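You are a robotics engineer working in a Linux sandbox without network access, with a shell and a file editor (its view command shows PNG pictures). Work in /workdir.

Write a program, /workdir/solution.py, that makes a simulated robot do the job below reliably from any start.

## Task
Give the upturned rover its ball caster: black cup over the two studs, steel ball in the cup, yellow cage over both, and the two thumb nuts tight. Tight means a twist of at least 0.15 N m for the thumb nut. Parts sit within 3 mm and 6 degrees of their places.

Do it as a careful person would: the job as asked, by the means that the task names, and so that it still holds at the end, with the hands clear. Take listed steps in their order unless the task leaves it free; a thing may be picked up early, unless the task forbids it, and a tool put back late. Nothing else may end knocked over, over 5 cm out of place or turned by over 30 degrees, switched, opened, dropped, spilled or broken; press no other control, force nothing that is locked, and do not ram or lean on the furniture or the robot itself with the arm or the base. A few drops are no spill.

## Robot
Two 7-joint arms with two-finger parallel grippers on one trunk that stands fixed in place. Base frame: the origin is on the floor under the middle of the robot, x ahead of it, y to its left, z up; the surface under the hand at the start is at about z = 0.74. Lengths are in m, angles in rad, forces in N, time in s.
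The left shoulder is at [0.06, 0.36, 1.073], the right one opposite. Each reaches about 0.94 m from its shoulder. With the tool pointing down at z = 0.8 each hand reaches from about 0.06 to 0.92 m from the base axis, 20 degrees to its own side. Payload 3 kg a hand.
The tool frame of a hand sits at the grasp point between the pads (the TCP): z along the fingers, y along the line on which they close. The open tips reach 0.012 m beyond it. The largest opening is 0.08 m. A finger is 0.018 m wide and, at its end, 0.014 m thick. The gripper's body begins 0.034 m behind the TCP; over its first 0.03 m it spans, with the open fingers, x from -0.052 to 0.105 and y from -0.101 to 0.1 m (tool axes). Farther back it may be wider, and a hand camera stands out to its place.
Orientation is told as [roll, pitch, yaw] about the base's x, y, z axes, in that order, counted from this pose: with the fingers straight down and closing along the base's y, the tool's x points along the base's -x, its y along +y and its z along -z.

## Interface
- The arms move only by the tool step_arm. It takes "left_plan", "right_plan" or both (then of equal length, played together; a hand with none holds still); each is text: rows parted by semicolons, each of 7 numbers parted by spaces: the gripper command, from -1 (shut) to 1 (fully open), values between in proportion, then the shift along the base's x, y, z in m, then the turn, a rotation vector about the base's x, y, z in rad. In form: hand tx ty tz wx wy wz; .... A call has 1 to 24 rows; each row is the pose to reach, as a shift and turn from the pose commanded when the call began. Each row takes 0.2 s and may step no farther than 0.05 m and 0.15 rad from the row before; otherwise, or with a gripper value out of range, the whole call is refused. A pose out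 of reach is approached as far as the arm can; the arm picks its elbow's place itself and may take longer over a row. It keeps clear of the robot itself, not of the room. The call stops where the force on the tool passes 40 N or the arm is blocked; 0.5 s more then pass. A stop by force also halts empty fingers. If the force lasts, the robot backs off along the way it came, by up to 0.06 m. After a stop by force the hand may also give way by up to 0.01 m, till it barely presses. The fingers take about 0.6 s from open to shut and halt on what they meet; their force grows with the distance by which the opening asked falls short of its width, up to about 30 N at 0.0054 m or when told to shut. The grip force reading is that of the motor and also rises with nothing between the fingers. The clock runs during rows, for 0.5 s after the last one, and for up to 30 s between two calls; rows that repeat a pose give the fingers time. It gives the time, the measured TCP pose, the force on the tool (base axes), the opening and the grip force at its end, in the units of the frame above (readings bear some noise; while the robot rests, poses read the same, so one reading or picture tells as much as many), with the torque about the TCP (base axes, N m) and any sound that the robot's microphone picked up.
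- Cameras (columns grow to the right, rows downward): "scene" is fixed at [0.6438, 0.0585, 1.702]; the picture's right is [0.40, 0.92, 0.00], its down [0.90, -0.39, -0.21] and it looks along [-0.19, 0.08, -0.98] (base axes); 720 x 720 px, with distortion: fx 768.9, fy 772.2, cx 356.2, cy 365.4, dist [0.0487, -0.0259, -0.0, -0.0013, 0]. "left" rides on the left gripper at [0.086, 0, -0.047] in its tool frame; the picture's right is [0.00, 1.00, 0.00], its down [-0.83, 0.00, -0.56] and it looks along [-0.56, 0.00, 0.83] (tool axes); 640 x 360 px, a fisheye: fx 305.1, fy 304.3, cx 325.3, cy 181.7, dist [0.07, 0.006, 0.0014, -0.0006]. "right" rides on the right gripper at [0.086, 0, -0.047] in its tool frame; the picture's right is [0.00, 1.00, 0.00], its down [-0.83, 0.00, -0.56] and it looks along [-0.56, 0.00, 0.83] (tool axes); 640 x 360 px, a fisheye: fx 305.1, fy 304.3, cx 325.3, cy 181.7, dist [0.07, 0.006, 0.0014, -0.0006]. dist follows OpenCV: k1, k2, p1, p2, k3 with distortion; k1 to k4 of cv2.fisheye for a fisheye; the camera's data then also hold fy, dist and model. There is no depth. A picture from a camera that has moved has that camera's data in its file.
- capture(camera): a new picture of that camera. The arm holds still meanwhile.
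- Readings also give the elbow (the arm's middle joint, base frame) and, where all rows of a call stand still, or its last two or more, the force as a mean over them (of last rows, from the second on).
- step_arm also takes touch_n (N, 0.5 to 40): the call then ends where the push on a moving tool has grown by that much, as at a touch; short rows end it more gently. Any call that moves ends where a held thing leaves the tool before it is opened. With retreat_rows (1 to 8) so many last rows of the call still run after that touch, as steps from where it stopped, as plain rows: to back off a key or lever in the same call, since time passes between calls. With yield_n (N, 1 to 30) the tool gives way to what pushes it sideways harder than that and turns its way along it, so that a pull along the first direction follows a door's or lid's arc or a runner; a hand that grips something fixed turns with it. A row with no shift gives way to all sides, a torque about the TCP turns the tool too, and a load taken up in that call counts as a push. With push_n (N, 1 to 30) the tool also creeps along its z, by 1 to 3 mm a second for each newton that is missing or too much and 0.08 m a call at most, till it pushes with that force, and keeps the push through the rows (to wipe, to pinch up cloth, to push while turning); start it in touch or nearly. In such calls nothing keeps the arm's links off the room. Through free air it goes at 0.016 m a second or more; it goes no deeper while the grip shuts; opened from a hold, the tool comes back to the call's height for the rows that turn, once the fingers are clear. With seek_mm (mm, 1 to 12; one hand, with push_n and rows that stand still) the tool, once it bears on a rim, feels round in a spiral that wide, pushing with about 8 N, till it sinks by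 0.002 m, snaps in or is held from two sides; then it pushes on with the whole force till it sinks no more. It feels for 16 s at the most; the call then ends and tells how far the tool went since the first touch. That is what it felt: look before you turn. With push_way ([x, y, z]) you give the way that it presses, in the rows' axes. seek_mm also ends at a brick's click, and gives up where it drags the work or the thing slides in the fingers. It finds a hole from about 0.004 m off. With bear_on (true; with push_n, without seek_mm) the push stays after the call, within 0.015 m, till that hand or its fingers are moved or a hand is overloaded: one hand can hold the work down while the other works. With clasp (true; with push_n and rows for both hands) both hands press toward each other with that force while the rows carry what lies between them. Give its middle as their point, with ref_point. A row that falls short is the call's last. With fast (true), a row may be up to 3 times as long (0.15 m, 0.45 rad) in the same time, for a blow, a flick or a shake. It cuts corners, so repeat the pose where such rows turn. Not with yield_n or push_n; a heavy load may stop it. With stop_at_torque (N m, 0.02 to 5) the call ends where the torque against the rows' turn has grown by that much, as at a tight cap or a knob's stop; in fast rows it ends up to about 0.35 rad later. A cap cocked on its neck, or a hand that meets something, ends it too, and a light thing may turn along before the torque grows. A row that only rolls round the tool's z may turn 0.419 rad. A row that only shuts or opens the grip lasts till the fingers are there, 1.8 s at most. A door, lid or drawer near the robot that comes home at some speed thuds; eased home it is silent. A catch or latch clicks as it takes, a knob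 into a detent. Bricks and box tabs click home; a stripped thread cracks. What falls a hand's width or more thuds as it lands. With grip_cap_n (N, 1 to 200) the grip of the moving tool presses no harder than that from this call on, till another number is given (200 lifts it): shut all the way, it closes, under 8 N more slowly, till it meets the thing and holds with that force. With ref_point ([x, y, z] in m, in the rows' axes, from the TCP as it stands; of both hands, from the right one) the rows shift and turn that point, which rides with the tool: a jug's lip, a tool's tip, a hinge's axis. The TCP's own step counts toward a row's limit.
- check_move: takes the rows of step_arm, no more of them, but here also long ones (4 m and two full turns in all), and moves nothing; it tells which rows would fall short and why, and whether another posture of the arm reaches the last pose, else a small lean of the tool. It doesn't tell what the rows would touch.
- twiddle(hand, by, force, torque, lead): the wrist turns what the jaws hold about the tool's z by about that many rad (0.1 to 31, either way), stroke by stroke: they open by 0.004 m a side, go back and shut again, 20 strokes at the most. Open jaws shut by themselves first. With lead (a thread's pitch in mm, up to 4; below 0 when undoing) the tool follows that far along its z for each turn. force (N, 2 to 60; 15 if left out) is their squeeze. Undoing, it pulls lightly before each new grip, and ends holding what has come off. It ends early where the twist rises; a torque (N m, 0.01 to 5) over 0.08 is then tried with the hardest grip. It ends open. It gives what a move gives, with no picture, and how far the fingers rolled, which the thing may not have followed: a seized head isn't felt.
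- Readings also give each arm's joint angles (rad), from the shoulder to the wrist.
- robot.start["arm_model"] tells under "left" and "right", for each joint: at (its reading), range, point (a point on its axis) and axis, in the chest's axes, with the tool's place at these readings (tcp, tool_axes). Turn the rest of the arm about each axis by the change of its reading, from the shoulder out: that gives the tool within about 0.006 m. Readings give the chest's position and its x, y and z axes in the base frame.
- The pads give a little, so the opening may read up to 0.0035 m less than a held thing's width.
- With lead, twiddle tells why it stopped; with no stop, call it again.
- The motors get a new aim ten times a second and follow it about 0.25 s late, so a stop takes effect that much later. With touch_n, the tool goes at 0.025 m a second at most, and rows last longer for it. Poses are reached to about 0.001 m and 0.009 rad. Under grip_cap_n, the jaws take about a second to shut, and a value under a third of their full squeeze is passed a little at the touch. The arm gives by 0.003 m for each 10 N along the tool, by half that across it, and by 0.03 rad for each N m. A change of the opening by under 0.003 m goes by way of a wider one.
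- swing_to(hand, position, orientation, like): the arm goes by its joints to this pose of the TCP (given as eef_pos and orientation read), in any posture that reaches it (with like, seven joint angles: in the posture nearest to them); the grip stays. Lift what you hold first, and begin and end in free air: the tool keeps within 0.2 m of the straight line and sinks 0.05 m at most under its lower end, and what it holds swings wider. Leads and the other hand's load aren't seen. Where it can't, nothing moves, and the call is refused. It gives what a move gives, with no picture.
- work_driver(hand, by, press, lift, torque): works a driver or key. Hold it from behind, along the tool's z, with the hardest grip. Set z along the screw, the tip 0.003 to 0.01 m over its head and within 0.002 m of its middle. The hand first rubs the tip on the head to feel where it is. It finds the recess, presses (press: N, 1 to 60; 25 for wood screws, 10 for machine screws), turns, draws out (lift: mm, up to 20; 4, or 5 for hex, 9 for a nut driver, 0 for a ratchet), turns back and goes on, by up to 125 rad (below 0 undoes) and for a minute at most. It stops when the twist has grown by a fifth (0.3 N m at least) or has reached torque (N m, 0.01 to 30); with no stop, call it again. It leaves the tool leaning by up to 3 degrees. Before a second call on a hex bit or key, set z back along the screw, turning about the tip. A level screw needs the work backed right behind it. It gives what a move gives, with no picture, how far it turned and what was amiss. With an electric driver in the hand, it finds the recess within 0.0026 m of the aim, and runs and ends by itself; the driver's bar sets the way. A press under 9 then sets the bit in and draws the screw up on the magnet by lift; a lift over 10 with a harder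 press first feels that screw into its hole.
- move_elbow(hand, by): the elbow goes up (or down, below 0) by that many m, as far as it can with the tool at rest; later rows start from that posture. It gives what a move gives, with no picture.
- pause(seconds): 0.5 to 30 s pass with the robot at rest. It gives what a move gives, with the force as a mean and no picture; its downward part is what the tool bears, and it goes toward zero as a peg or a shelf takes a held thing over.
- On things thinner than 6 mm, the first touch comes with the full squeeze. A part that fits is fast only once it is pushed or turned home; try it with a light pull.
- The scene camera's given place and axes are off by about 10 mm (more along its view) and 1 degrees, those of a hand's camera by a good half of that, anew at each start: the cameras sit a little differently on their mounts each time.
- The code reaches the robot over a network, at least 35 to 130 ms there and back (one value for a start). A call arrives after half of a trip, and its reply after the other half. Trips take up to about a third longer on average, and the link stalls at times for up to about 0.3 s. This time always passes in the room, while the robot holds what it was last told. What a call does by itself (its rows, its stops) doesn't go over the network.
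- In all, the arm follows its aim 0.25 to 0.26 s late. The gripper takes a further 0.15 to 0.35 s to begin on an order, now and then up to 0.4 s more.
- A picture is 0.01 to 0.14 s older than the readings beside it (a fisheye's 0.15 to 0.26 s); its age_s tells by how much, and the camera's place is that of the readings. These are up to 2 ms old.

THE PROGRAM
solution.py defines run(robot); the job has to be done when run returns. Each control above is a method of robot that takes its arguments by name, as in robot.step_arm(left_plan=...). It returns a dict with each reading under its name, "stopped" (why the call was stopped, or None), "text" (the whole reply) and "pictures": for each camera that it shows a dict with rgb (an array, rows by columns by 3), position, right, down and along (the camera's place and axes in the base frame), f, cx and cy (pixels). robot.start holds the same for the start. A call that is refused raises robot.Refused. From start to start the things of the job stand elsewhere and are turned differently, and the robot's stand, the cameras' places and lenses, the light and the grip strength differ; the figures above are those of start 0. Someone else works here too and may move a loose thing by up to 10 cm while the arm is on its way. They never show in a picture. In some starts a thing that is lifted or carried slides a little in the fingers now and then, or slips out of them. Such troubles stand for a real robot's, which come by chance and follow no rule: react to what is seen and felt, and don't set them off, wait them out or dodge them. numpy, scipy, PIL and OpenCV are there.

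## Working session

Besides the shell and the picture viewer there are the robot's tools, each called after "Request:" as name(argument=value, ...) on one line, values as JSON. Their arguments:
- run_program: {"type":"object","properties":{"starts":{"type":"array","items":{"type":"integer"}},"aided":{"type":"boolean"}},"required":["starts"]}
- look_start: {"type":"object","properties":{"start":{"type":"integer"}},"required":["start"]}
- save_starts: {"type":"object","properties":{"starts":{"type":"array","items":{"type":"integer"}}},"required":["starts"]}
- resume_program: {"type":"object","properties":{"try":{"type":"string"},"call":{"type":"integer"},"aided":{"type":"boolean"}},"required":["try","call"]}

Start 0 reads:
t: 0.0
left_eef_pos: [0.4348, 0.3624, 1.1109]
left_orientation: [0.0, 0.0, 0.0]
left_force: [0.2, 0.4, 0.5]
left_wrist_torque: [0.04, -0.05, 0.0]
left_grip_width: 0.0802
left_gripper_force: 0.2
left_joint angles: [0.019, -0.567, -0.023, 2.519, -0.012, 1.19, 0.005]
left_elbow: [-0.0384, 0.3639, 1.3844]
right_eef_pos: [0.566, -0.1047, 1.106]
right_orientation: [0.0, 0.0, 0.0]
right_force: [-0.3, -0.2, -0.2]
right_wrist_torque: [-0.02, 0.02, 0.02]
right_grip_width: 0.0803
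right_gripper_force: 0.0
right_joint angles: [0.398, 0.033, 0.07, 1.937, -0.002, 1.171, 0.469]
right_elbow: [0.145, -0.3176, 1.3849]
chest position: [-0.0, -0.0001, 1.073]
chest axes: [[1.0, -0.0002, 0.0], [0.0002, 1.0, 0.0], [0.0, 0.0, 1.0]]
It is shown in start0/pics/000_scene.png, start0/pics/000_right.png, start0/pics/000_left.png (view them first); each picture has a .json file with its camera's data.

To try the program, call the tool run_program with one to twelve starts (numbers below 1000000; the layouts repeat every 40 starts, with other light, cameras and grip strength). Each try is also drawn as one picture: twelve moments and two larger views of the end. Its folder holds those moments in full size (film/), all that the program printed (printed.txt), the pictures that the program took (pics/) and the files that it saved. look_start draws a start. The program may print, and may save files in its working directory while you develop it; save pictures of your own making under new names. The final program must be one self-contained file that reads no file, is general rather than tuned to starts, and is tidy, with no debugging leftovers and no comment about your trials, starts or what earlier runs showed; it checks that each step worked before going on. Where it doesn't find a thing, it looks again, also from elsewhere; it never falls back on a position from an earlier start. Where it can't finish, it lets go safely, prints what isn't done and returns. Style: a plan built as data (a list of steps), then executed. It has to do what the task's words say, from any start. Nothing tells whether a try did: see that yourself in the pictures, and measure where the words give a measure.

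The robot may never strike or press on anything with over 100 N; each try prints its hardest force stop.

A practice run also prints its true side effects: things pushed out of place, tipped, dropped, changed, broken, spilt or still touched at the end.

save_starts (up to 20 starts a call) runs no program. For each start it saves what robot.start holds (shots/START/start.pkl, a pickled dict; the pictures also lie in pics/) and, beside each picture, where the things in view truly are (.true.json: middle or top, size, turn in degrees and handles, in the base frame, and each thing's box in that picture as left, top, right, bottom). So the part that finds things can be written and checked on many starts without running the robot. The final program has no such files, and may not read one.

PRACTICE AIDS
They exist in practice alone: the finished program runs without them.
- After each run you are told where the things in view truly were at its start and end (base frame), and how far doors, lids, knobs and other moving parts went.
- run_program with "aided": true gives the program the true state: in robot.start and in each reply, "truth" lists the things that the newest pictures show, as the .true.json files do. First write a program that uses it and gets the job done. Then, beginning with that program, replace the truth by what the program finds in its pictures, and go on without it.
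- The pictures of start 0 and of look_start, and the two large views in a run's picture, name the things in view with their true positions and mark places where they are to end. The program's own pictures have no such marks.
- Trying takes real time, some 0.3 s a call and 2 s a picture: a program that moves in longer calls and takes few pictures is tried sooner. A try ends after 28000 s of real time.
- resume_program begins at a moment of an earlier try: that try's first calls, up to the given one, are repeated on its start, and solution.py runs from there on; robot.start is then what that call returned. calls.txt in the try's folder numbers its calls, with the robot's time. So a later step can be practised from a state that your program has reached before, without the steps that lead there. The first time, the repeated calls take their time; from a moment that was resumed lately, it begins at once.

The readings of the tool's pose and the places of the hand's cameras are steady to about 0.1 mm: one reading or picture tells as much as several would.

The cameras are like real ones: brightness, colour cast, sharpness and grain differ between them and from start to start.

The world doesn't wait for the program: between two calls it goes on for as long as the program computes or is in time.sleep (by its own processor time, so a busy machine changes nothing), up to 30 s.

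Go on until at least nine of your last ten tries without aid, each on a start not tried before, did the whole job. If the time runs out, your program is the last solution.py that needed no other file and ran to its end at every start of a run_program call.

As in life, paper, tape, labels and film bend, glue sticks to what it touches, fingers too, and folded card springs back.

```bash
cd /workdir; ls -laR . | head -50; cat start0/pics/*.json; nproc; free -g; python3 -c "import cv2, scipy, numpy; print(cv2.__version__, scipy.__version__, numpy.__version__)"; pip list 2>/dev/null
```

```text
.:
total 16
drwxr-xr-x  4 agent agent 4096 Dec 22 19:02 .
drwxr-xr-x 22 root  root  4096 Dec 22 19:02 ..
drwxr-xr-x  2 agent agent 4096 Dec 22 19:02 pics
drwxr-xr-x  3 agent agent 4096 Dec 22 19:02 start0

./pics:
total 8
drwxr-xr-x 2 agent agent 4096 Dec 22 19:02 .
drwxr-xr-x 4 agent agent 4096 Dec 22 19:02 ..

./start0:
total 12
drwxr-xr-x 3 agent agent 4096 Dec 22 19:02 .
drwxr-xr-x 4 agent agent 4096 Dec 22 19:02 ..
drwxr-xr-x 2 agent agent 4096 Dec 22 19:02 pics

./start0/pics:
total 1264
drwxr-xr-x 2 agent agent   4096 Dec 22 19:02 .
drwxr-xr-x 3 agent agent   4096 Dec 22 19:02 ..
-rw-r--r-- 1 agent agent    267 Jan  1  1970 000_left.json
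-rw-r--r-- 1 agent agent 325240 Jan  1  1970 000_left.png
-rw-r--r-- 1 agent agent    268 Jan  1  1970 000_right.json
-rw-r--r-- 1 agent agent 310988 Jan  1  1970 000_right.png
-rw-r--r-- 1 agent agent    272 Jan  1  1970 000_scene.json
-rw-r--r-- 1 agent agent 634691 Jan  1  1970 000_scene.png
{"position": [0.3494, 0.3619, 1.158], "right": [0.0005, 1.0, -0.0004], "down": [0.8271, -0.0001, 0.562], "along": [0.562, -0.0006, -0.8271], "f": 305.1, "cx": 325.3, "cy": 181.7, "fy": 304.3, "dist": [0.07, 0.006, 0.0014, -0.0006], "model": "fisheye", "age_s": 0.242}{"position": [0.4801, -0.104, 1.1531], "right": [0.0006, 1.0, -0.0005], "down": [0.8271, -0.0003, 0.562], "along": [0.562, -0.0007, -0.8271], "f": 305.1, "cx": 325.3, "cy": 181.7, "fy": 304.3, "dist": [0.07, 0.006, 0.0014, -0.0006], "model": "fisheye", "age_s": 0.197}{"position": [0.6438, 0.0585, 1.702], "right": [0.3987, 0.9171, 0.0], "down": [0.8963, -0.3896, -0.2116], "along": [-0.194, 0.0843, -0.9774], "f": 768.9, "cx": 356.2, "cy": 365.4, "fy": 772.2, "dist": [0.0487, -0.0259, -0.0, -0.0013, 0], "model": "radial", "age_s": 0.126}2
               total        used        free      shared  buff/cache   available
Mem:               3           0           3           0           0           3
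Swap:              0           0           0
4.12.0 1.16.1 2.3.5
```

View /workdir/start0/pics/000_scene.png

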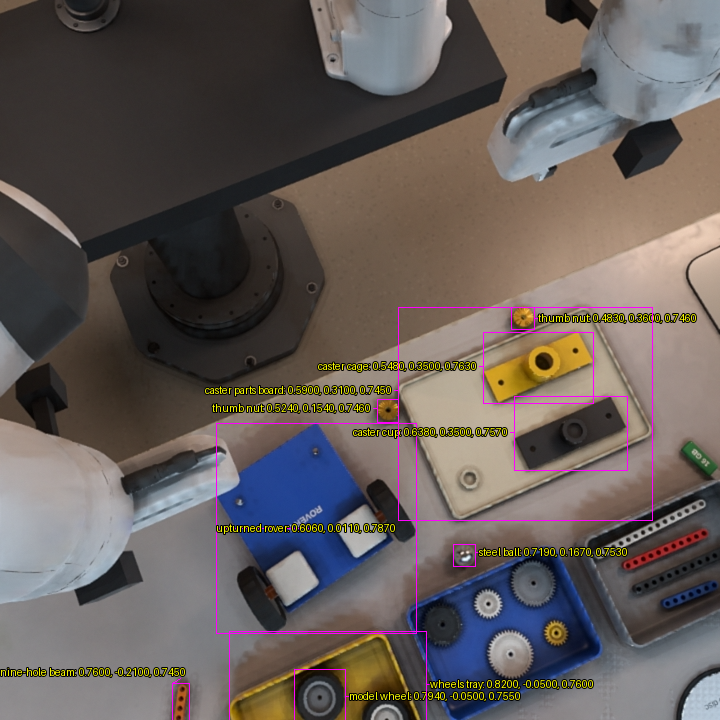

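View /workdir/start0/pics/000_right.png

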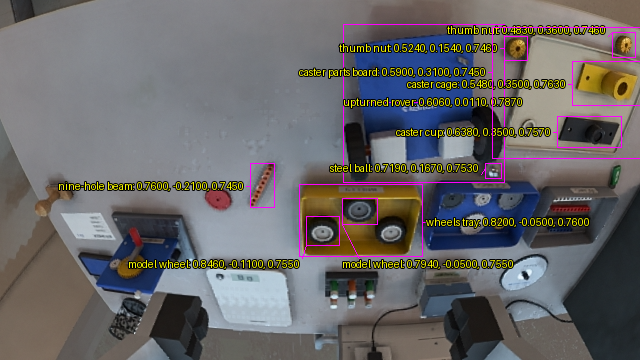

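View /workdir/start0/pics/000_left.png

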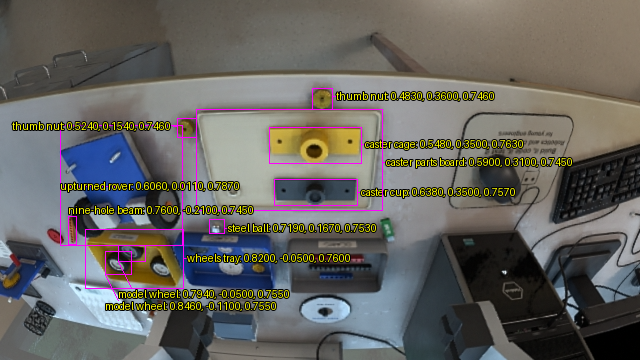

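Request:
save_starts(starts=[0,1,2,3,4,5,6,7,8,9,10,11,12,13,14,15,16,17,18,19])

```text
shots/0: start.pkl, pics/000_scene.true.json, pics/000_right.true.json, pics/000_left.true.json
shots/1: start.pkl, pics/000_scene.true.json, pics/000_right.true.json, pics/000_left.true.json
shots/2: start.pkl, pics/000_scene.true.json, pics/000_right.true.json, pics/000_left.true.json
shots/3: start.pkl, pics/000_scene.true.json, pics/000_right.true.json, pics/000_left.true.json
shots/4: start.pkl, pics/000_scene.true.json, pics/000_right.true.json, pics/000_left.true.json
shots/5: start.pkl, pics/000_scene.true.json, pics/000_right.true.json, pics/000_left.true.json
shots/6: start.pkl, pics/000_scene.true.json, pics/000_right.true.json, pics/000_left.true.json
shots/7: start.pkl, pics/000_scene.true.json, pics/000_right.true.json, pics/000_left.true.json
shots/8: start.pkl, pics/000_scene.true.json, pics/000_right.true.json, pics/000_left.true.json
shots/9: start.pkl, pics/000_scene.true.json, pics/000_right.true.json, pics/000_left.true.json
shots/10: start.pkl, pics/000_scene.true.json, pics/000_right.true.json, pics/000_left.true.json
shots/11: start.pkl, pics/000_scene.true.json, pics/000_right.true.json, pics/000_left.true.json
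shots/12: start.pkl, pics/000_scene.true.json, pics/000_right.true.json, pics/000_left.true.json
shots/13: start.pkl, pics/000_scene.true.json, pics/000_right.true.json, pics/000_left.true.json
shots/14: start.pkl, pics/000_scene.true.json, pics/000_right.true.json, pics/000_left.true.json
shots/15: start.pkl, pics/000_scene.true.json, pics/000_right.true.json, pics/000_left.true.json
shots/16: start.pkl, pics/000_scene.true.json, pics/000_right.true.json, pics/000_left.true.json
shots/17: start.pkl, pics/000_scene.true.json, pics/000_right.true.json, pics/000_left.true.json
shots/18: start.pkl, pics/000_scene.true.json, pics/000_right.true.json, pics/000_left.true.json
shots/19: start.pkl, pics/000_scene.true.json, pics/000_right.true.json, pics/000_left.true.json
```

```bash
cd /workdir; ls shots/0 shots/0/pics; cat shots/0/pics/000_scene.true.json; echo; python3 -c "
import pickle
d=pickle.load(open('shots/0/start.pkl','rb'))
for k,v in d.items():
    if k=='pictures':
        for c,p in v.items(): print(c,{kk:(vv if kk!='rgb' else vv.shape) for kk,vv in p.items()})
    else: print(k,repr(v))
"
```

```text
shots/0:
pics
start.pkl

shots/0/pics:
000_left.json
000_left.png
000_left.true.json
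000_right.json
000_right.png
000_right.true.json
000_scene.json
000_scene.png
000_scene.true.json
{"time_s": 0.0, "things": [{"name": "upturned rover", "centre": [0.606, 0.011, 0.787], "size": [0.196, 0.172, 0.095], "yaw": -80.0, "tilt": 0, "foot_top_z": [0.74, 0.835], "box": [216, 423, 416, 633]}, {"name": "caster cup", "centre": [0.638, 0.35, 0.757], "size": [0.132, 0.042, 0.024], "yaw": -90.0, "tilt": 0, "foot_top_z": [0.745, 0.769], "box": [514, 396, 627, 470]}, {"name": "steel ball", "centre": [0.719, 0.167, 0.753], "size": [0.025, 0.025, 0.025], "yaw": -4.0, "tilt": 0, "foot_top_z": [0.74, 0.765], "box": [453, 544, 475, 566]}, {"name": "caster cage", "centre": [0.548, 0.35, 0.763], "size": [0.132, 0.042, 0.036], "yaw": -90.0, "tilt": 0, "foot_top_z": [0.745, 0.781], "box": [483, 332, 593, 403]}, {"name": "thumb nut", "centre": [0.483, 0.36, 0.746], "size": [0.026, 0.025, 0.013], "yaw": -106.0, "tilt": 0, "foot_top_z": [0.74, 0.753], "box": [511, 307, 534, 329]}, {"name": "thumb nut", "centre": [0.524, 0.154, 0.746], "size": [0.026, 0.025, 0.013], "yaw": -86.0, "tilt": 0, "foot_top_z": [0.74, 0.753], "box": [377, 399, 398, 422]}, {"name": "caster parts board", "centre": [0.59, 0.31, 0.745], "size": [0.27, 0.18, 0.01], "yaw": -90.0, "tilt": 0, "foot_top_z": [0.74, 0.75], "box": [398, 307, 652, 520]}, {"name": "model wheel", "centre": [0.794, -0.05, 0.755], "size": [0.056, 0.056, 0.022], "yaw": -58.0, "tilt": 0, "foot_top_z": [0.744, 0.766], "box": [294, 669, 345, 726]}, {"name": "nine-hole beam", "centre": [0.76, -0.21, 0.745], "size": [0.089, 0.01, 0.01], "yaw": -28.0, "tilt": 0, "foot_top_z": [0.74, 0.75], "box": [172, 683, 189, 736]}, {"name": "wheels tray", "centre": [0.82, -0.05, 0.76], "size": [0.19, 0.13, 0.04], "yaw": -90.0, "tilt": 0, "foot_top_z": [0.74, 0.78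], "box": [229, 631, 426, 735]}, {"name": "model wheel", "centre": [0.846, -0.11, 0.755], "size": [0.056, 0.056, 0.022], "yaw": -62.0, "tilt": 0, "foot_top_z": [0.744, 0.766]}]}
stopped None
text 't: 0.0\nleft_eef_pos: [0.4348, 0.3624, 1.1109]\nleft_orientation: [0.0, 0.0, 0.0]\nleft_force: [0.2, 0.4, 0.5]\nleft_wrist_torque: [0.04, -0.05, 0.0]\nleft_grip_width: 0.0802\nleft_gripper_force: 0.2\nleft_joint angles: [0.019, -0.567, -0.023, 2.519, -0.012, 1.19, 0.005]\nleft_elbow: [-0.0384, 0.3639, 1.3844]\nright_eef_pos: [0.566, -0.1047, 1.106]\nright_orientation: [0.0, 0.0, 0.0]\nright_force: [-0.3, -0.2, -0.2]\nright_wrist_torque: [-0.02, 0.02, 0.02]\nright_grip_width: 0.0803\nright_gripper_force: 0.0\nright_joint angles: [0.398, 0.033, 0.07, 1.937, -0.002, 1.171, 0.469]\nright_elbow: [0.145, -0.3176, 1.3849]\nchest position: [-0.0, -0.0001, 1.073]\nchest axes: [[1.0, -0.0002, 0.0], [0.0002, 1.0, 0.0], [0.0, 0.0, 1.0]]'
t 0.0
left_eef_pos [0.4348, 0.3624, 1.1109]
left_orientation [0.0, 0.0, 0.0]
left_force [0.2, 0.4, 0.5]
left_wrist_torque [0.04, -0.05, 0.0]
left_grip_width 0.0802
left_gripper_force 0.2
left_joint angles [0.019, -0.567, -0.023, 2.519, -0.012, 1.19, 0.005]
left_elbow [-0.0384, 0.3639, 1.3844]
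right_eef_pos [0.566, -0.1047, 1.106]
right_orientation [0.0, 0.0, 0.0]
right_force [-0.3, -0.2, -0.2]
right_wrist_torque [-0.02, 0.02, 0.02]
right_grip_width 0.0803
right_gripper_force 0.0
right_joint angles [0.398, 0.033, 0.07, 1.937, -0.002, 1.171, 0.469]
right_elbow [0.145, -0.3176, 1.3849]
chest position [-0.0, -0.0001, 1.073]
chest axes [[1.0, -0.0002, 0.0], [0.0002, 1.0, 0.0], [0.0, 0.0, 1.0]]
scene {'position': array([0.6438, 0.0585, 1.702 ]), 'right': array([0.3987, 0.9171, 0.    ]), 'down': array([ 0.8963, -0.3896, -0.2116]), 'along': array([-0.194 ,  0.0843, -0.9774]), 'f': 768.9, 'cx': 356.2, 'cy': 365.4, 'fy': 772.2, 'dist': array([ 0.0487, -0.0259, -0.    , -0.0013,  0.    ]), 'model': 'radial', 'age_s': 0.126, 'rgb': (720, 720, 3)}
right {'position': array([ 0.4801, -0.104 ,  1.1531]), 'right': array([ 6.e-04,  1.e+00, -5.e-04]), 'down': array([ 8.271e-01, -3.000e-04,  5.620e-01]), 'along': array([ 5.620e-01, -7.000e-04, -8.271e-01]), 'f': 305.1, 'cx': 325.3, 'cy': 181.7, 'fy': 304.3, 'dist': array([ 0.07  ,  0.006 ,  0.0014, -0.0006]), 'model': 'fisheye', 'age_s': 0.197, 'rgb': (360, 640, 3)}
left {'position': array([0.3494, 0.3619, 1.158 ]), 'right': array([ 5.e-04,  1.e+00, -4.e-04]), 'down': array([ 8.271e-01, -1.000e-04,  5.620e-01]), 'along': array([ 5.620e-01, -6.000e-04, -8.271e-01]), 'f': 305.1, 'cx': 325.3, 'cy': 181.7, 'fy': 304.3, 'dist': array([ 0.07  ,  0.006 ,  0.0014, -0.0006]), 'model': 'fisheye', 'age_s': 0.242, 'rgb': (360, 640, 3)}
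arm_model {'left': {'at': [0.01833, -0.56793, -0.02199, 2.51921, -0.01274, 1.19014, 0.00436], 'range': [[-2.86234, 2.86234], [-1.72788, 1.72788], [-2.86234, 2.86234], [0.10472, 3.03687], [-2.86234, 2.86234], [-0.57596, 3.12414], [-3.64774, 2.07694]], 'point': [[0.06, 0.36, 0.0], [0.06, 0.36, 0.0], [-0.1099, 0.3631, 0.2664], [-0.0404, 0.3637, 0.3108], [0.3468, 0.3629, 0.2447], [0.3468, 0.3629, 0.2447], [0.4348, 0.3625, 0.1377]], 'axis': [[0.0, 0.0, -1.0], [0.0184, 0.9998, 0.0], [0.5377, -0.0099, -0.8431], [-0.0002, 0.9999, -0.0118], [-0.9284, 0.0043, 0.3715], [0.0046, 1.0, 0.0], [0.0, 0.0, 1.0]], 'slides': [False, False, False, False, False, False, False], 'tcp': [0.4348, 0.3625, 0.0377], 'tool_axes': [[-1.0, 0.0001, 0.0], [0.0001, 1.0, 0.0], [0.0, 0.0, -1.0]]}, 'right': {'at': [0.39776, 0.03281, 0.07051, 1.93714, -0.00262, 1.17181, 0.46949], 'range': [[-2.86234, 2.86234], [-1.72788, 1.72788], [-2.86234, 2.86234], [0.10472, 3.03687], [-2.86234, 2.86234], [-0.57596, 3.12414], [-3.64774, 2.07694]], 'point': [[0.06, -0.36, 0.0], [0.06, -0.36, 0.0], [0.0696, -0.356, 0.3158], [0.1432, -0.3188, 0.3131], [0.4874, -0.1444, 0.2399], [0.4874, -0.1444, 0.2399], [0.5659, -0.1046, 0.1329]], 'axis': [[0.0, 0.0, 1.0], [-0.3874, 0.9219, 0.0], [0.0303, 0.0127, 0.9995], [-0.4514, 0.8923, 0.0023], [0.8218, 0.4167, -0.3886], [-0.4523, 0.8919, 0.0], [-0.0001, -0.0001, -1.0]], 'slides': [False, False, False, False, False, False, False], 'tcp': [0.5659, -0.1046, 0.0329], 'tool_axes': [[-1.0, 0.0002, 0.0001], [0.0002, 1.0, -0.0001], [-0.0001, -0.0001, -1.0]]}}
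```

```bash
cd /workdir; mkdir -p dev; cat > dev/mont.py <<'E'
import sys, cv2, numpy as np
def mont(ims, cols, out, scale=1):
    ims=[cv2.resize(i,None,fx=scale,fy=scale,interpolation=cv2.INTER_AREA if scale<1 else cv2.INTER_CUBIC) for i in ims]
    h=max(i.shape[0] for i in ims); w=max(i.shape[1] for i in ims)
    rows=(len(ims)+cols-1)//cols
    M=np.zeros((rows*h,cols*w,3),np.uint8)
    for k,i in enumerate(ims):
        M[k//cols*h:k//cols*h+i.shape[0],k%cols*w:k%cols*w+i.shape[1]]=i
    cv2.imwrite(out,M)
if __name__=='__main__':
    out=sys.argv[1]; cols=int(sys.argv[2]); sc=float(sys.argv[3])
    ims=[]
    for f in sys.argv[4:]:
        i=cv2.imread(f); cv2.putText(i,f[-34:],(5,20),0,0.6,(0,255,0),2); ims.append(i)
    mont(ims,cols,out,sc)
E
python3 dev/mont.py dev/m1.png 3 0.8 shots/{1,2,3,4,5,6,7,8,9}/pics/000_scene.png;python3 dev/mont.py dev/m2.png 3 0.8 shots/{10,11,12,13,14,15,16,17,18}/pics/000_scene.png
```

```text
(no output)
```

View /workdir/dev/m1.png

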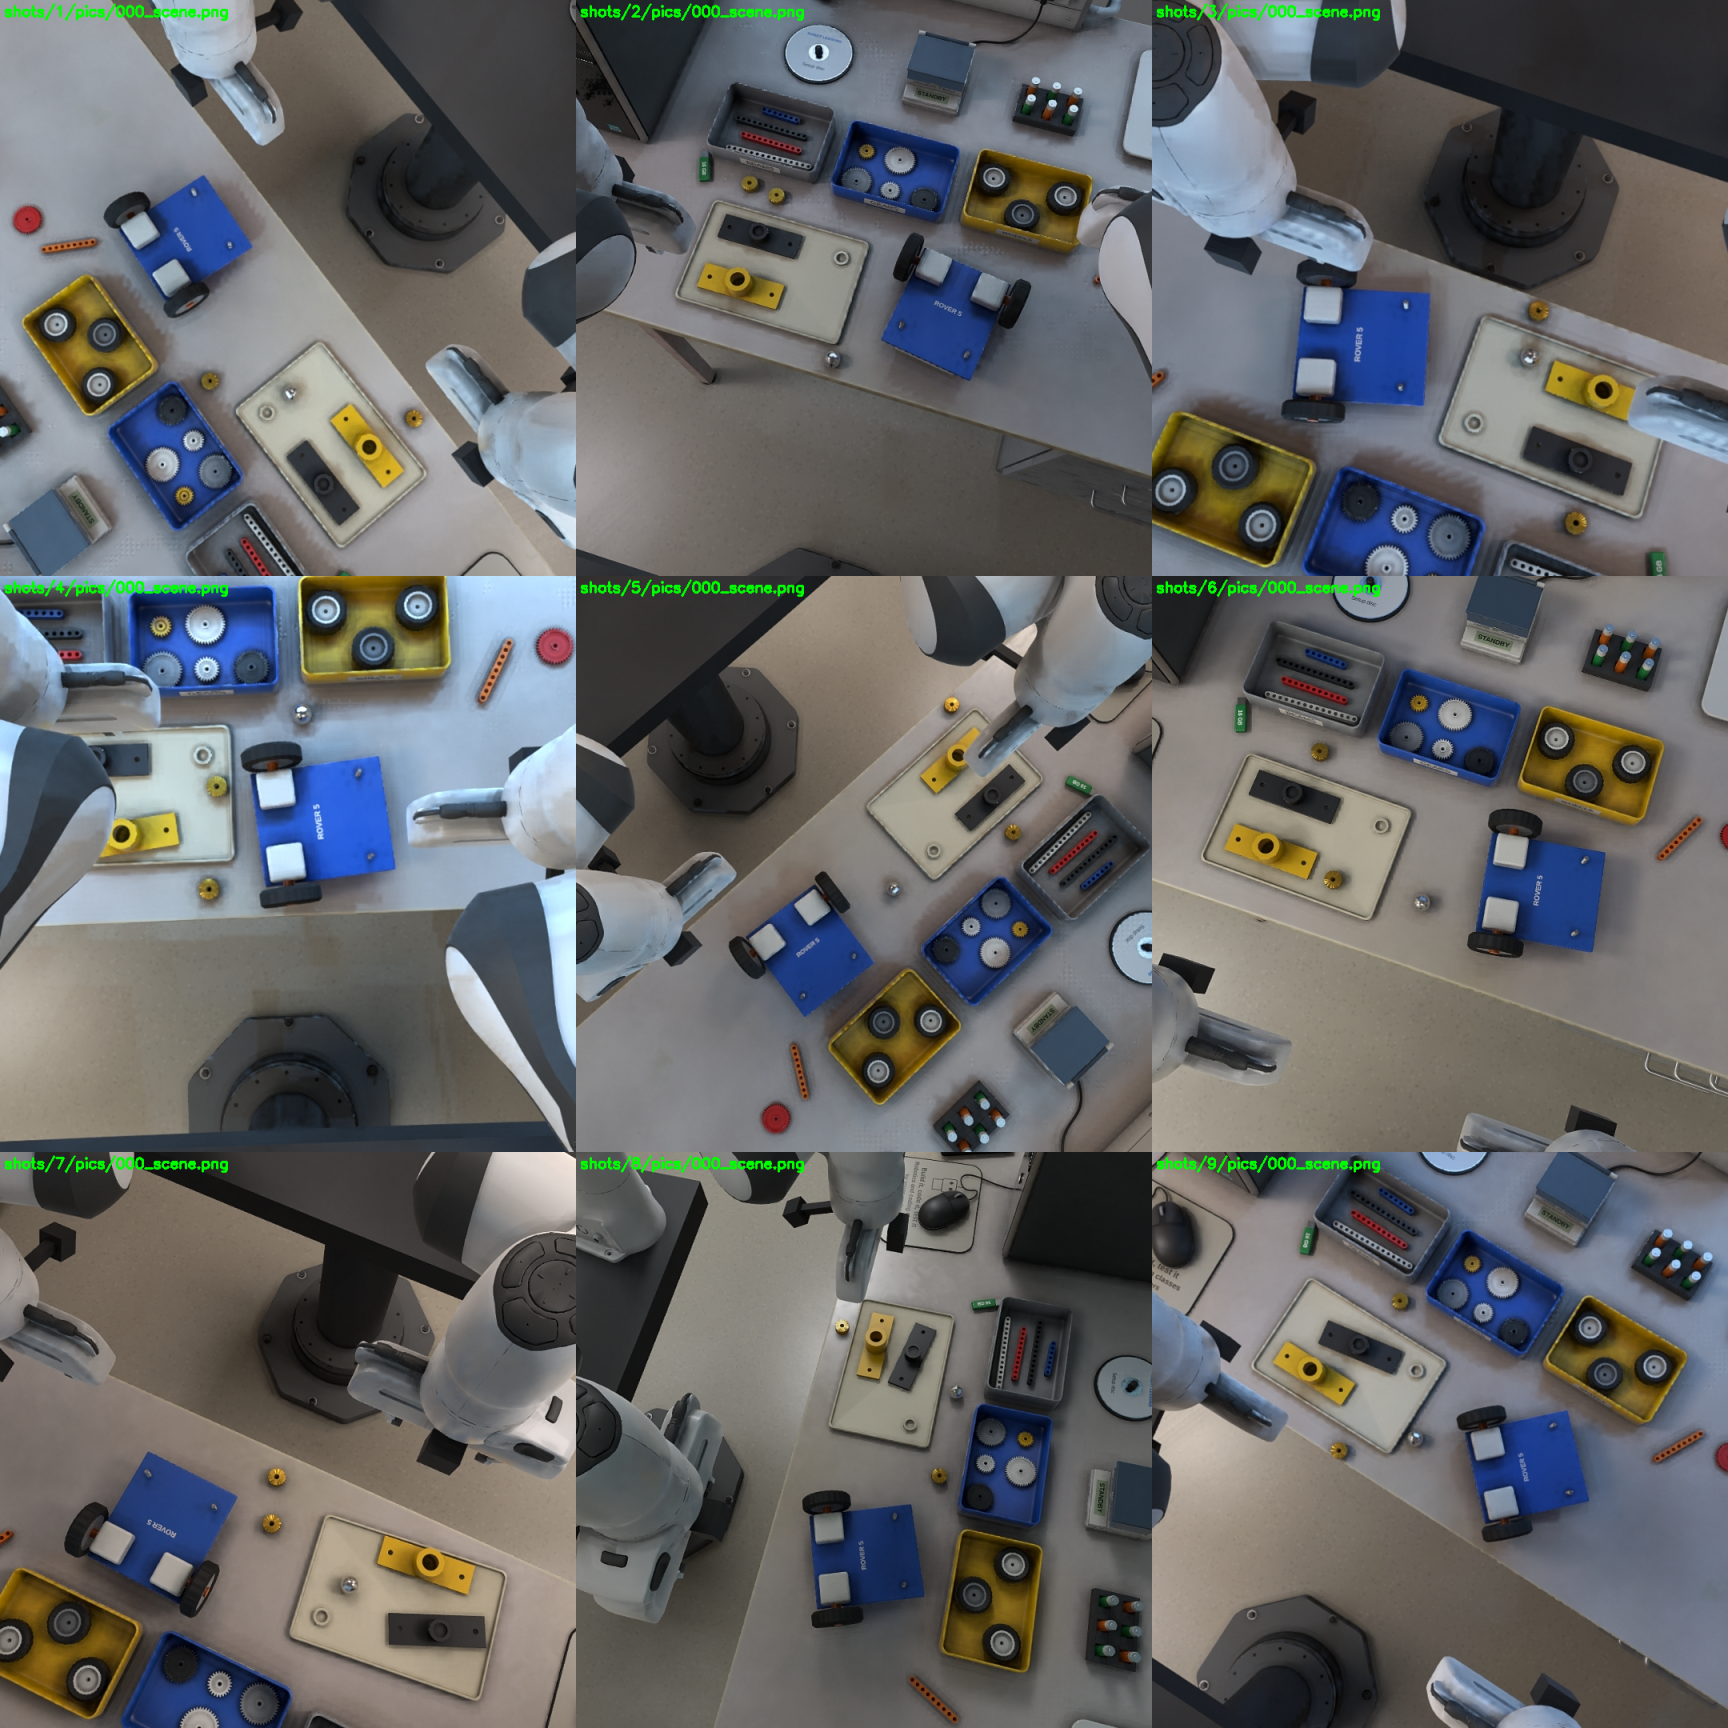

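Request:
save_starts(starts=[20,21,22,23,24,25,26,27,28,29,30,31,32,33,34,35,36,37,38,39])

```text
shots/20: start.pkl, pics/000_scene.true.json, pics/000_right.true.json, pics/000_left.true.json
shots/21: start.pkl, pics/000_scene.true.json, pics/000_right.true.json, pics/000_left.true.json
shots/22: start.pkl, pics/000_scene.true.json, pics/000_right.true.json, pics/000_left.true.json
shots/23: start.pkl, pics/000_scene.true.json, pics/000_right.true.json, pics/000_left.true.json
shots/24: start.pkl, pics/000_scene.true.json, pics/000_right.true.json, pics/000_left.true.json
shots/25: start.pkl, pics/000_scene.true.json, pics/000_right.true.json, pics/000_left.true.json
shots/26: start.pkl, pics/000_scene.true.json, pics/000_right.true.json, pics/000_left.true.json
shots/27: start.pkl, pics/000_scene.true.json, pics/000_right.true.json, pics/000_left.true.json
shots/28: start.pkl, pics/000_scene.true.json, pics/000_right.true.json, pics/000_left.true.json
shots/29: start.pkl, pics/000_scene.true.json, pics/000_right.true.json, pics/000_left.true.json
shots/30: start.pkl, pics/000_scene.true.json, pics/000_right.true.json, pics/000_left.true.json
shots/31: start.pkl, pics/000_scene.true.json, pics/000_right.true.json, pics/000_left.true.json
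shots/32: start.pkl, pics/000_scene.true.json, pics/000_right.true.json, pics/000_left.true.json
shots/33: start.pkl, pics/000_scene.true.json, pics/000_right.true.json, pics/000_left.true.json
shots/34: start.pkl, pics/000_scene.true.json, pics/000_right.true.json, pics/000_left.true.json
shots/35: start.pkl, pics/000_scene.true.json, pics/000_right.true.json, pics/000_left.true.json
shots/36: start.pkl, pics/000_scene.true.json, pics/000_right.true.json, pics/000_left.true.json
shots/37: start.pkl, pics/000_scene.true.json, pics/000_right.true.json, pics/000_left.true.json
shots/38: start.pkl, pics/000_scene.true.json, pics/000_right.true.json, pics/000_left.true.json
shots/39: start.pkl, pics/000_scene.true.json, pics/000_right.true.json, pics/000_left.true.json
```

```bash
cd /workdir; cat > dev/tab.py <<'E'
import json,pickle,glob,os
for s in range(40):
    T={}
    for c in ['scene','left','right']:
        for t in json.load(open(f'shots/{s}/pics/000_{c}.true.json'))['things']:
            T[(t['name'],tuple(t['centre']))]=t
    d=pickle.load(open(f'shots/{s}/start.pkl','rb'))
    o=f'{s:2d} '
    for n in ['upturned rover','caster cup','caster cage','steel ball','thumb nut','caster parts board']:
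        for (nn,c),t in T.items():
            if nn==n: o+=f"{n.split()[-1][:4]}({c[0]:.3f},{c[1]:.3f},{c[2]:.3f}"+(f",{t['yaw']:.0f}" if n not in('steel ball','thumb nut') else '')+(f" T{t['tilt']}" if t['tilt'] and n!='steel ball' else '')+") "
    print(o)
for s in range(40):
    d=pickle.load(open(f'shots/{s}/start.pkl','rb'))
    p=d['pictures']
    print(s,d['left_eef_pos'],d['left_orientation'],d['right_eef_pos'],d['right_orientation'],d['chest position'],p['scene']['position'],p['scene']['f'],p['left']['f'],p['right']['f'],p['left']['rgb'].shape,p['left']['model'])
E
python3 dev/tab.py
```

```text
 0 rove(0.606,0.011,0.787,-80) cup(0.638,0.350,0.757,-90) cage(0.548,0.350,0.763,-90) ball(0.719,0.167,0.753) nut(0.483,0.360,0.746) nut(0.524,0.154,0.746) boar(0.590,0.310,0.745,-90) 
 1 rove(0.653,-0.093,0.787,-93) cup(0.705,0.344,0.757,-88) cage(0.615,0.342,0.763,-88) ball(0.662,0.205,0.758) nut(0.530,0.355,0.746) nut(0.754,0.111,0.746) boar(0.658,0.303,0.745,-88) 
 2 rove(0.643,-0.072,0.787,-99) cup(0.688,0.250,0.757,-90) cage(0.598,0.250,0.763,-90) ball(0.526,0.075,0.753) nut(0.773,0.298,0.746) nut(0.764,0.248,0.746) boar(0.640,0.210,0.745,-90) 
 3 rove(0.603,-0.108,0.787,-163) cup(0.638,0.200,0.757,-90) cage(0.548,0.200,0.763,-90) ball(0.536,0.102,0.758) nut(0.710,0.220,0.746) nut(0.471,0.093,0.746) boar(0.590,0.160,0.745,-90) 
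 4 rove(0.566,-0.069,0.787,6) cup(0.663,0.218,0.757,-90) cage(0.562,0.182,0.763,-83) ball(0.713,-0.054,0.753) nut(0.622,0.062,0.751) nut(0.490,0.077,0.746) boar(0.615,0.178,0.745,-90) 
 5 rove(0.668,-0.159,0.787,85) cup(0.688,0.250,0.757,-90) cage(0.598,0.250,0.763,-90) ball(0.691,0.014,0.753) nut(0.760,0.236,0.746) nut(0.520,0.314,0.746) boar(0.640,0.210,0.745,-90) 
 6 rove(0.807,-0.080,0.787,8) cup(0.836,0.307,0.757,-91) cage(0.746,0.309,0.763,-91) ball(0.744,0.073,0.753) nut(0.915,0.296,0.746) nut(0.734,0.206,0.751) boar(0.787,0.268,0.745,-91) 
 7 rove(0.730,-0.039,0.787,-92) cup(0.694,0.360,0.757,113) cage(0.617,0.314,0.763,-84) ball(0.689,0.227,0.758) nut(0.656,0.092,0.746) nut(0.591,0.070,0.746) boar(0.682,0.301,0.745,-83) 
 8 rove(0.662,-0.184,0.787,110) cup(0.668,0.194,0.757,-101) cage(0.598,0.200,0.763,-90) ball(0.758,0.139,0.753) nut(0.528,0.224,0.746) nut(0.757,-0.019,0.746) boar(0.640,0.160,0.745,-90) 
 9 rove(0.745,-0.165,0.787,45) cup(0.774,0.160,0.757,99) cage(0.698,0.200,0.763,-90) ball(0.695,0.004,0.753) nut(0.874,0.146,0.746) nut(0.614,0.097,0.746) boar(0.740,0.160,0.745,-90) 
10 rove(0.690,-0.197,0.787,92) cup(0.688,0.159,0.757,-90) cage(0.598,0.158,0.763,-90) ball(0.543,-0.055,0.753) nut(0.547,-0.187,0.746) nut(0.650,-0.058,0.746) boar(0.640,0.119,0.745,-90) 
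11 rove(0.650,-0.131,0.787,-52) cup(0.688,0.200,0.757,-90) cage(0.622,0.162,0.763,85) ball(0.766,0.265,0.753) nut(0.522,0.120,0.746) nut(0.775,0.166,0.746) boar(0.640,0.160,0.745,-90) 
12 rove(0.834,-0.150,0.787,98) cup(0.859,0.225,0.757,-85) cage(0.770,0.217,0.763,-85) ball(0.729,0.137,0.762) nut(0.809,0.124,0.751) nut(0.796,0.006,0.746) boar(0.815,0.181,0.745,-85) 
13 rove(0.725,-0.155,0.787,-92) cup(0.783,0.108,0.757,-96) cage(0.694,0.142,0.763,-90) ball(0.787,0.031,0.758) nut(0.688,-0.005,0.751) nut(0.606,0.082,0.746) boar(0.736,0.102,0.745,-90) 
14 rove(0.793,-0.176,0.787,4) cup(0.838,0.250,0.757,-90) cage(0.757,0.241,0.763,-90) ball(0.736,-0.019,0.753) nut(0.854,-0.047,0.746) nut(0.668,0.041,0.746) boar(0.790,0.210,0.745,-90) 
15 rove(0.635,-0.131,0.787,135) cup(0.688,0.200,0.757,-90) cage(0.612,0.147,0.763,-85) ball(0.755,0.256,0.753) nut(0.773,0.209,0.746) nut(0.523,0.155,0.746) boar(0.640,0.160,0.745,-90) 
16 rove(0.632,-0.167,0.787,100) cup(0.755,0.224,0.752,87) cage(0.651,0.233,0.763,4) ball(0.505,0.207,0.753) nut(0.588,-0.013,0.746) nut(0.652,-0.006,0.746) boar(0.640,0.210,0.745,-90) 
17 rove(0.691,-0.193,0.787,-76) cup(0.714,0.279,0.757,-93) cage(0.624,0.284,0.763,-93) ball(0.596,0.189,0.758) nut(0.642,0.062,0.746) nut(0.716,-0.003,0.746) boar(0.664,0.242,0.745,-93) 
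18 rove(0.582,-0.136,0.787,-157) cup(0.646,0.201,0.757,-91) cage(0.556,0.203,0.763,-91) ball(0.671,0.094,0.758) nut(0.472,0.090,0.746) nut(0.472,0.281,0.746) boar(0.598,0.162,0.745,-91) 
19 rove(0.698,-0.017,0.787,151) cup(0.704,0.307,0.757,-54) cage(0.574,0.252,0.758,92) ball(0.807,0.317,0.753) nut(0.701,0.177,0.751) nut(0.760,0.197,0.751) boar(0.690,0.260,0.745,-90) 
20 rove(0.778,-0.176,0.787,-80) cup(0.817,0.163,0.757,-84) cage(0.723,0.178,0.763,-84) ball(0.638,0.135,0.753) nut(0.638,-0.103,0.746) nut(0.623,0.209,0.746) boar(0.774,0.118,0.745,-84) 
21 rove(0.634,-0.087,0.787,-89) cup(0.567,0.294,0.757,-29) cage(0.713,0.250,0.758,-88) ball(0.545,0.137,0.758) nut(0.499,-0.058,0.746) nut(0.627,0.186,0.751) boar(0.573,0.225,0.745,-88) 
22 rove(0.602,-0.112,0.787,-13) cup(0.650,0.270,0.757,-90) cage(0.548,0.250,0.763,-90) ball(0.702,0.059,0.753) nut(0.468,0.136,0.746) nut(0.494,0.359,0.746) boar(0.590,0.210,0.745,-90) 
23 rove(0.675,-0.081,0.787,78) cup(0.759,0.350,0.752,-93) cage(0.666,0.320,0.763,107) ball(0.756,0.162,0.753) nut(0.592,0.374,0.751) nut(0.534,0.284,0.746) boar(0.640,0.260,0.745,-90) 
24 rove(0.687,-0.133,0.787,177) cup(0.738,0.250,0.757,-90) cage(0.646,0.233,0.763,91) ball(0.820,0.203,0.753) nut(0.585,0.185,0.746) nut(0.622,-0.004,0.746) boar(0.690,0.210,0.745,-90) 
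25 rove(0.676,-0.033,0.787,-82) cup(0.659,0.325,0.757,-92) cage(0.569,0.328,0.763,-92) ball(0.541,0.062,0.753) nut(0.739,0.324,0.746) nut(0.542,0.224,0.751) boar(0.610,0.287,0.745,-92) 
26 rove(0.686,-0.122,0.787,144) cup(0.710,0.211,0.757,-107) cage(0.633,0.252,0.763,-90) ball(0.749,0.040,0.753) nut(0.815,0.321,0.746) nut(0.655,0.111,0.751) boar(0.674,0.212,0.745,-90) 
27 rove(0.745,-0.125,0.787,-162) cup(0.816,0.236,0.757,-85) cage(0.726,0.228,0.763,-85) ball(0.791,0.109,0.758) nut(0.628,0.105,0.746) nut(0.631,0.019,0.746) boar(0.772,0.192,0.745,-85) 
28 rove(0.775,-0.052,0.787,-98) cup(0.761,0.271,0.757,-89) cage(0.671,0.269,0.763,-89) ball(0.859,0.204,0.753) nut(0.752,0.160,0.751) nut(0.644,-0.026,0.746) boar(0.714,0.230,0.745,-89) 
29 rove(0.669,-0.022,0.787,-98) cup(0.690,0.293,0.757,-101) cage(0.626,0.300,0.763,-93) ball(0.523,0.300,0.753) nut(0.538,0.086,0.746) nut(0.533,0.033,0.746) boar(0.665,0.258,0.745,-93) 
30 rove(0.631,-0.110,0.787,98) cup(0.689,0.230,0.757,105) cage(0.598,0.250,0.763,-90) ball(0.706,0.034,0.753) nut(0.765,0.158,0.746) nut(0.522,0.186,0.746) boar(0.640,0.210,0.745,-90) 
31 rove(0.761,-0.170,0.787,3) cup(0.787,0.212,0.757,115) cage(0.706,0.216,0.763,-90) ball(0.738,0.010,0.753) nut(0.681,-0.024,0.746) nut(0.602,0.013,0.746) boar(0.748,0.176,0.745,-90) 
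32 rove(0.755,-0.169,0.787,-157) cup(0.774,0.189,0.757,85) cage(0.698,0.200,0.763,-90) ball(0.856,0.123,0.753) nut(0.646,-0.005,0.746) nut(0.624,0.186,0.746) boar(0.740,0.160,0.745,-90) 
33 rove(0.684,-0.134,0.787,163) cup(0.708,0.249,0.757,-95) cage(0.632,0.255,0.763,-90) ball(0.646,0.022,0.753) nut(0.801,0.146,0.746) nut(0.814,0.258,0.746) boar(0.674,0.215,0.745,-90) 
34 rove(0.612,-0.124,0.787,72) cup(0.602,0.271,0.757,-166) cage(0.475,0.285,0.758,89) ball(0.554,0.177,0.758) nut(0.713,0.197,0.746) nut(0.635,0.042,0.746) boar(0.590,0.210,0.745,-90) 
35 rove(0.649,-0.071,0.787,148) cup(0.654,0.242,0.757,89) cage(0.598,0.300,0.763,-90) ball(0.769,0.329,0.753) nut(0.753,0.159,0.746) nut(0.516,0.165,0.746) boar(0.640,0.260,0.745,-90) 
36 rove(0.656,-0.082,0.787,-2) cup(0.688,0.300,0.757,-90) cage(0.609,0.279,0.763,92) ball(0.658,0.070,0.753) nut(0.756,0.185,0.746) nut(0.531,0.334,0.746) boar(0.640,0.260,0.745,-90) 
37 rove(0.647,-0.088,0.787,-87) cup(0.793,-0.104,0.752,-104) cage(0.648,0.250,0.763,-90) ball(0.696,0.117,0.758) nut(0.752,0.259,0.751) nut(0.571,0.184,0.746) boar(0.690,0.210,0.745,-90) 
38 rove(0.703,-0.030,0.787,-3) cup(0.767,0.351,0.757,-88) cage(0.678,0.347,0.763,-88) ball(0.585,0.157,0.753) nut(0.786,0.104,0.746) nut(0.638,0.128,0.746) boar(0.721,0.309,0.745,-88) 
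39 rove(0.768,-0.104,0.787,86) cup(0.771,0.328,0.757,-94) cage(0.681,0.334,0.763,-94) ball(0.859,0.302,0.753) nut(0.753,0.107,0.746) nut(0.718,0.048,0.746) boar(0.721,0.291,0.745,-94) 
0 [0.4348, 0.3624, 1.1109] [0.0, 0.0, 0.0] [0.566, -0.1047, 1.106] [0.0, 0.0, 0.0] [-0.0, -0.0001, 1.073] [0.6438 0.0585 1.702 ] 768.9 305.1 305.1 (360, 640, 3) fisheye
1 [0.5195, 0.3576, 1.0787] [0.0, 0.0, 0.0] [0.5054, -0.1379, 1.0439] [0.0, 0.0, 0.0] [0.0, -0.0001, 1.0729] [0.6641 0.1798 1.7419] 766.1 305.1 305.1 (360, 640, 3) fisheye
2 [0.5262, 0.3146, 1.064] [0.0, 0.0, 0.0] [0.6478, -0.2616, 1.0874] [0.0, 0.0, 0.0] [-0.0001, 0.0001, 1.073] [ 0.3084 -0.0418  1.7452] 827.4 305.1 305.1 (360, 640, 3) fisheye
3 [0.6231, 0.258, 1.0987] [0.0, 0.0, 0.0] [0.5728, -0.1805, 1.0543] [0.0, 0.0, 0.0] [0.0001, -0.0001, 1.073] [0.7329 0.0523 1.6766] 897.1 305.1 305.1 (360, 640, 3) fisheye
4 [0.6296, 0.1724, 1.0418] [0.0, 0.0, 0.0] [0.5185, -0.2292, 1.0563] [0.0, 0.0, 0.0] [-0.0001, -0.0, 1.0732] [ 0.4549 -0.0438  1.6945] 897.9 305.1 305.1 (360, 640, 3) fisheye
5 [0.6489, 0.2445, 1.0511] [0.0, 0.0, 0.0] [0.5367, -0.2353, 1.0174] [0.0, 0.0, 0.0] [0.0001, -0.0001, 1.073] [ 0.6825 -0.0753  1.7196] 692.1 305.1 305.1 (360, 640, 3) fisheye
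6 [0.5239, 0.2077, 1.0962] [0.0, 0.0, 0.0] [0.513, -0.1506, 1.0481] [0.0, 0.0, 0.0] [0.0002, 0.0, 1.0731] [0.5865 0.0116 1.7138] 839.8 305.1 305.1 (360, 640, 3) fisheye
7 [0.5533, 0.2331, 1.0761] [0.0, 0.0, 0.0] [0.6427, -0.1819, 1.0642] [0.0, 0.0, 0.0] [-0.0001, 0.0, 1.0731] [0.8027 0.1722 1.6968] 837.7 305.1 305.1 (360, 640, 3) fisheye
8 [0.5837, 0.1856, 1.0142] [0.0, 0.0, 0.0] [0.4881, -0.2372, 1.0896] [0.0, 0.0, 0.0] [-0.0002, 0.0001, 1.0729] [ 0.6956 -0.3115  1.6918] 723.2 305.1 305.1 (360, 640, 3) fisheye
9 [0.6055, 0.197, 1.0479] [0.0, 0.0, 0.0] [0.4966, -0.2637, 1.0968] [0.0, 0.0, 0.0] [0.0, -0.0, 1.073] [ 0.6226 -0.0887  1.7306] 763.9 305.1 305.1 (360, 640, 3) fisheye
10 [0.4833, 0.0453, 1.0158] [0.0, 0.0, 0.0] [0.5329, -0.4457, 1.031] [0.0, 0.0, 0.0] [0.0002, -0.0001, 1.073] [ 0.8521 -0.0127  1.7   ] 804.5 305.1 305.1 (360, 640, 3) fisheye
11 [0.522, 0.2514, 1.0168] [0.0, 0.0, 0.0] [0.6342, -0.1672, 1.0078] [0.0, 0.0, 0.0] [0.0002, -0.0001, 1.0731] [0.636  0.0919 1.7489] 624.7 305.1 305.1 (360, 640, 3) fisheye
12 [0.6247, 0.3045, 1.104] [0.0, 0.0, 0.0] [0.589, -0.2442, 1.0965] [0.0, 0.0, 0.0] [-0.0001, 0.0001, 1.0731] [0.9931 0.1012 1.6911] 701.8 305.1 305.1 (360, 640, 3) fisheye
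13 [0.5125, 0.1516, 1.0824] [0.0, 0.0, 0.0] [0.492, -0.2302, 1.0292] [0.0, 0.0, 0.0] [0.0, -0.0001, 1.0729] [ 0.9668 -0.1867  1.9689] 962.0 305.1 305.1 (360, 640, 3) fisheye
14 [0.5823, 0.135, 1.0324] [0.0, 0.0, 0.0] [0.4588, -0.2303, 1.0699] [0.0, 0.0, 0.0] [-0.0001, 0.0001, 1.0729] [0.7935 0.1867 1.7255] 653.3 305.1 305.1 (360, 640, 3) fisheye
15 [0.5946, 0.3078, 1.0648] [0.0, 0.0, 0.0] [0.5196, -0.139, 1.0468] [0.0, 0.0, 0.0] [-0.0001, 0.0, 1.0729] [0.7857 0.2327 1.6678] 704.2 305.1 305.1 (360, 640, 3) fisheye
16 [0.5399, 0.1653, 1.0928] [0.0, 0.0, 0.0] [0.4798, -0.2489, 1.0573] [0.0, 0.0, 0.0] [0.0, -0.0, 1.0728] [ 0.8082 -0.0551  1.7119] 816.7 305.1 305.1 (360, 640, 3) fisheye
17 [0.6492, 0.1729, 1.0538] [0.0, 0.0, 0.0] [0.6086, -0.293, 1.0168] [0.0, 0.0, 0.0] [-0.0, -0.0001, 1.073] [ 0.6265 -0.0574  1.7785] 804.2 305.1 305.1 (360, 640, 3) fisheye
18 [0.4888, 0.162, 1.0442] [0.0, 0.0, 0.0] [0.5322, -0.2887, 1.0824] [0.0, 0.0, 0.0] [0.0001, 0.0003, 1.0731] [0.9101 0.1111 1.9925] 962.0 305.1 305.1 (360, 640, 3) fisheye
19 [0.4491, 0.3054, 1.0128] [0.0, 0.0, 0.0] [0.5536, -0.2007, 1.1008] [0.0, 0.0, 0.0] [-0.0001, 0.0001, 1.0732] [0.4444 0.2567 1.6694] 699.1 305.1 305.1 (360, 640, 3) fisheye
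20 [0.5295, 0.1388, 1.1128] [0.0, 0.0, 0.0] [0.5816, -0.3244, 1.0588] [0.0, 0.0, 0.0] [-0.0, -0.0001, 1.073] [ 0.7994 -0.2874  1.6767] 690.3 305.1 305.1 (360, 640, 3) fisheye
21 [0.6392, 0.1816, 1.0804] [0.0, 0.0, 0.0] [0.501, -0.2993, 1.1069] [0.0, 0.0, 0.0] [0.0, 0.0001, 1.0732] [ 0.6369 -0.207   1.7138] 861.4 305.1 305.1 (360, 640, 3) fisheye
22 [0.5236, 0.2145, 1.022] [0.0, 0.0, 0.0] [0.5891, -0.3164, 1.0254] [0.0, 0.0, 0.0] [0.0, 0.0001, 1.0731] [ 0.4362 -0.1456  1.7442] 869.5 305.1 305.1 (360, 640, 3) fisheye
23 [0.5587, 0.2927, 1.0533] [0.0, 0.0, 0.0] [0.4863, -0.1775, 1.0572] [0.0, 0.0, 0.0] [0.0003, -0.0, 1.073] [0.7112 0.0025 1.7407] 627.4 305.1 305.1 (360, 640, 3) fisheye
24 [0.6121, 0.2679, 1.0304] [0.0, 0.0, 0.001] [0.5886, -0.2457, 1.0459] [0.0, 0.0, 0.0] [-0.0001, -0.0001, 1.0729] [ 0.6536 -0.0868  1.7113] 573.5 305.1 305.1 (360, 640, 3) fisheye
25 [0.4948, 0.2499, 1.0583] [0.0, 0.0, 0.0] [0.6347, -0.2162, 1.0089] [0.0, 0.0, 0.0] [0.0, -0.0, 1.0731] [ 0.7321 -0.0871  1.6895] 649.0 305.1 305.1 (360, 640, 3) fisheye
26 [0.5053, 0.2085, 1.0262] [0.0, 0.001, -0.001] [0.6257, -0.2844, 1.0753] [0.0, 0.0, 0.0] [-0.0001, 0.0, 1.0731] [ 0.7026 -0.0021  1.7655] 622.9 305.1 305.1 (360, 640, 3) fisheye
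27 [0.5419, 0.2162, 1.0798] [0.0, 0.0, 0.0] [0.5667, -0.292, 1.0669] [0.0, 0.0, 0.0] [0.0001, -0.0, 1.073] [0.9011 0.0828 1.6991] 868.9 305.1 305.1 (360, 640, 3) fisheye
28 [0.5137, 0.2763, 1.0701] [0.0, 0.0, 0.0] [0.5365, -0.1276, 1.0254] [0.0, 0.0, 0.0] [0.0, -0.0, 1.073] [0.5825 0.1373 1.6876] 962.0 305.1 305.1 (360, 640, 3) fisheye
29 [0.609, 0.2867, 1.0361] [0.0, 0.0, 0.0] [0.6515, -0.1648, 1.0815] [0.0, 0.0, 0.0] [0.0001, 0.0002, 1.0728] [ 0.3093 -0.0944  1.6676] 798.3 305.1 305.1 (360, 640, 3) fisheye
30 [0.4594, 0.2341, 1.0326] [0.0, 0.0, 0.0] [0.5511, -0.2557, 1.0392] [0.0, 0.0, 0.0] [0.0001, 0.0001, 1.0732] [ 0.8399 -0.082   1.6415] 790.8 305.1 305.1 (360, 640, 3) fisheye
31 [0.6167, 0.2281, 1.0112] [0.0, 0.0, 0.0] [0.4712, -0.2266, 1.0481] [0.0, 0.0, 0.0] [0.0001, -0.0, 1.0731] [ 0.7431 -0.1276  1.7154] 771.6 305.1 305.1 (360, 640, 3) fisheye
32 [0.6049, 0.1712, 1.0205] [0.0, 0.0, 0.0] [0.6033, -0.3497, 1.056] [0.0, 0.0, 0.0] [0.0001, 0.0002, 1.0731] [0.9216 0.0414 1.6738] 841.2 305.1 305.1 (360, 640, 3) fisheye
33 [0.4924, 0.2041, 1.1012] [0.0, 0.0, 0.0] [0.6133, -0.3247, 1.097] [0.0, 0.0, 0.0] [-0.0001, -0.0, 1.0729] [ 0.8134 -0.0859  1.7209] 846.5 305.1 305.1 (360, 640, 3) fisheye
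34 [0.4737, 0.287, 1.0572] [0.0, 0.0, 0.0] [0.545, -0.2312, 1.0613] [0.0, 0.0, 0.0] [0.0, 0.0, 1.0731] [ 0.6325 -0.0036  1.7373] 900.2 305.1 305.1 (360, 640, 3) fisheye
35 [0.6003, 0.3336, 1.1148] [0.0, 0.0, 0.0] [0.6267, -0.1507, 1.0492] [0.0, 0.0, 0.0] [-0.0, 0.0, 1.0731] [0.8733 0.0889 1.6716] 788.1 305.1 305.1 (360, 640, 3) fisheye
36 [0.4721, 0.2829, 1.107] [0.0, 0.0, 0.0] [0.5011, -0.1731, 1.0581] [0.0, 0.0, 0.0] [-0.0001, 0.0001, 1.0731] [0.534  0.1607 1.6985] 851.6 305.1 305.1 (360, 640, 3) fisheye
37 [0.5088, 0.2469, 1.0151] [0.0, 0.0, 0.0] [0.4807, -0.1802, 1.0548] [0.0, 0.0, 0.0] [-0.0, -0.0, 1.073] [0.7184 0.1881 1.7157] 797.1 305.1 305.1 (360, 640, 3) fisheye
38 [0.5744, 0.3557, 1.0713] [0.0, 0.0, 0.0] [0.5775, -0.192, 1.056] [0.0, 0.0, 0.0] [-0.0001, 0.0, 1.0727] [ 0.6385 -0.0577  1.7388] 962.0 305.1 305.1 (360, 640, 3) fisheye
39 [0.4953, 0.2458, 1.0449] [0.0, 0.0, 0.0] [0.6023, -0.1719, 1.0292] [0.0, 0.0, 0.0] [-0.0001, -0.0001, 1.073] [0.6515 0.1999 1.7287] 794.7 305.1 305.1 (360, 640, 3) fisheye
```

```bash
cd /workdir; python3 dev/mont.py dev/m2.png 3 0.8 shots/{10,12,16,19,21,23,34,37,39}/pics/000_scene.png
```

```text
(no output)
```

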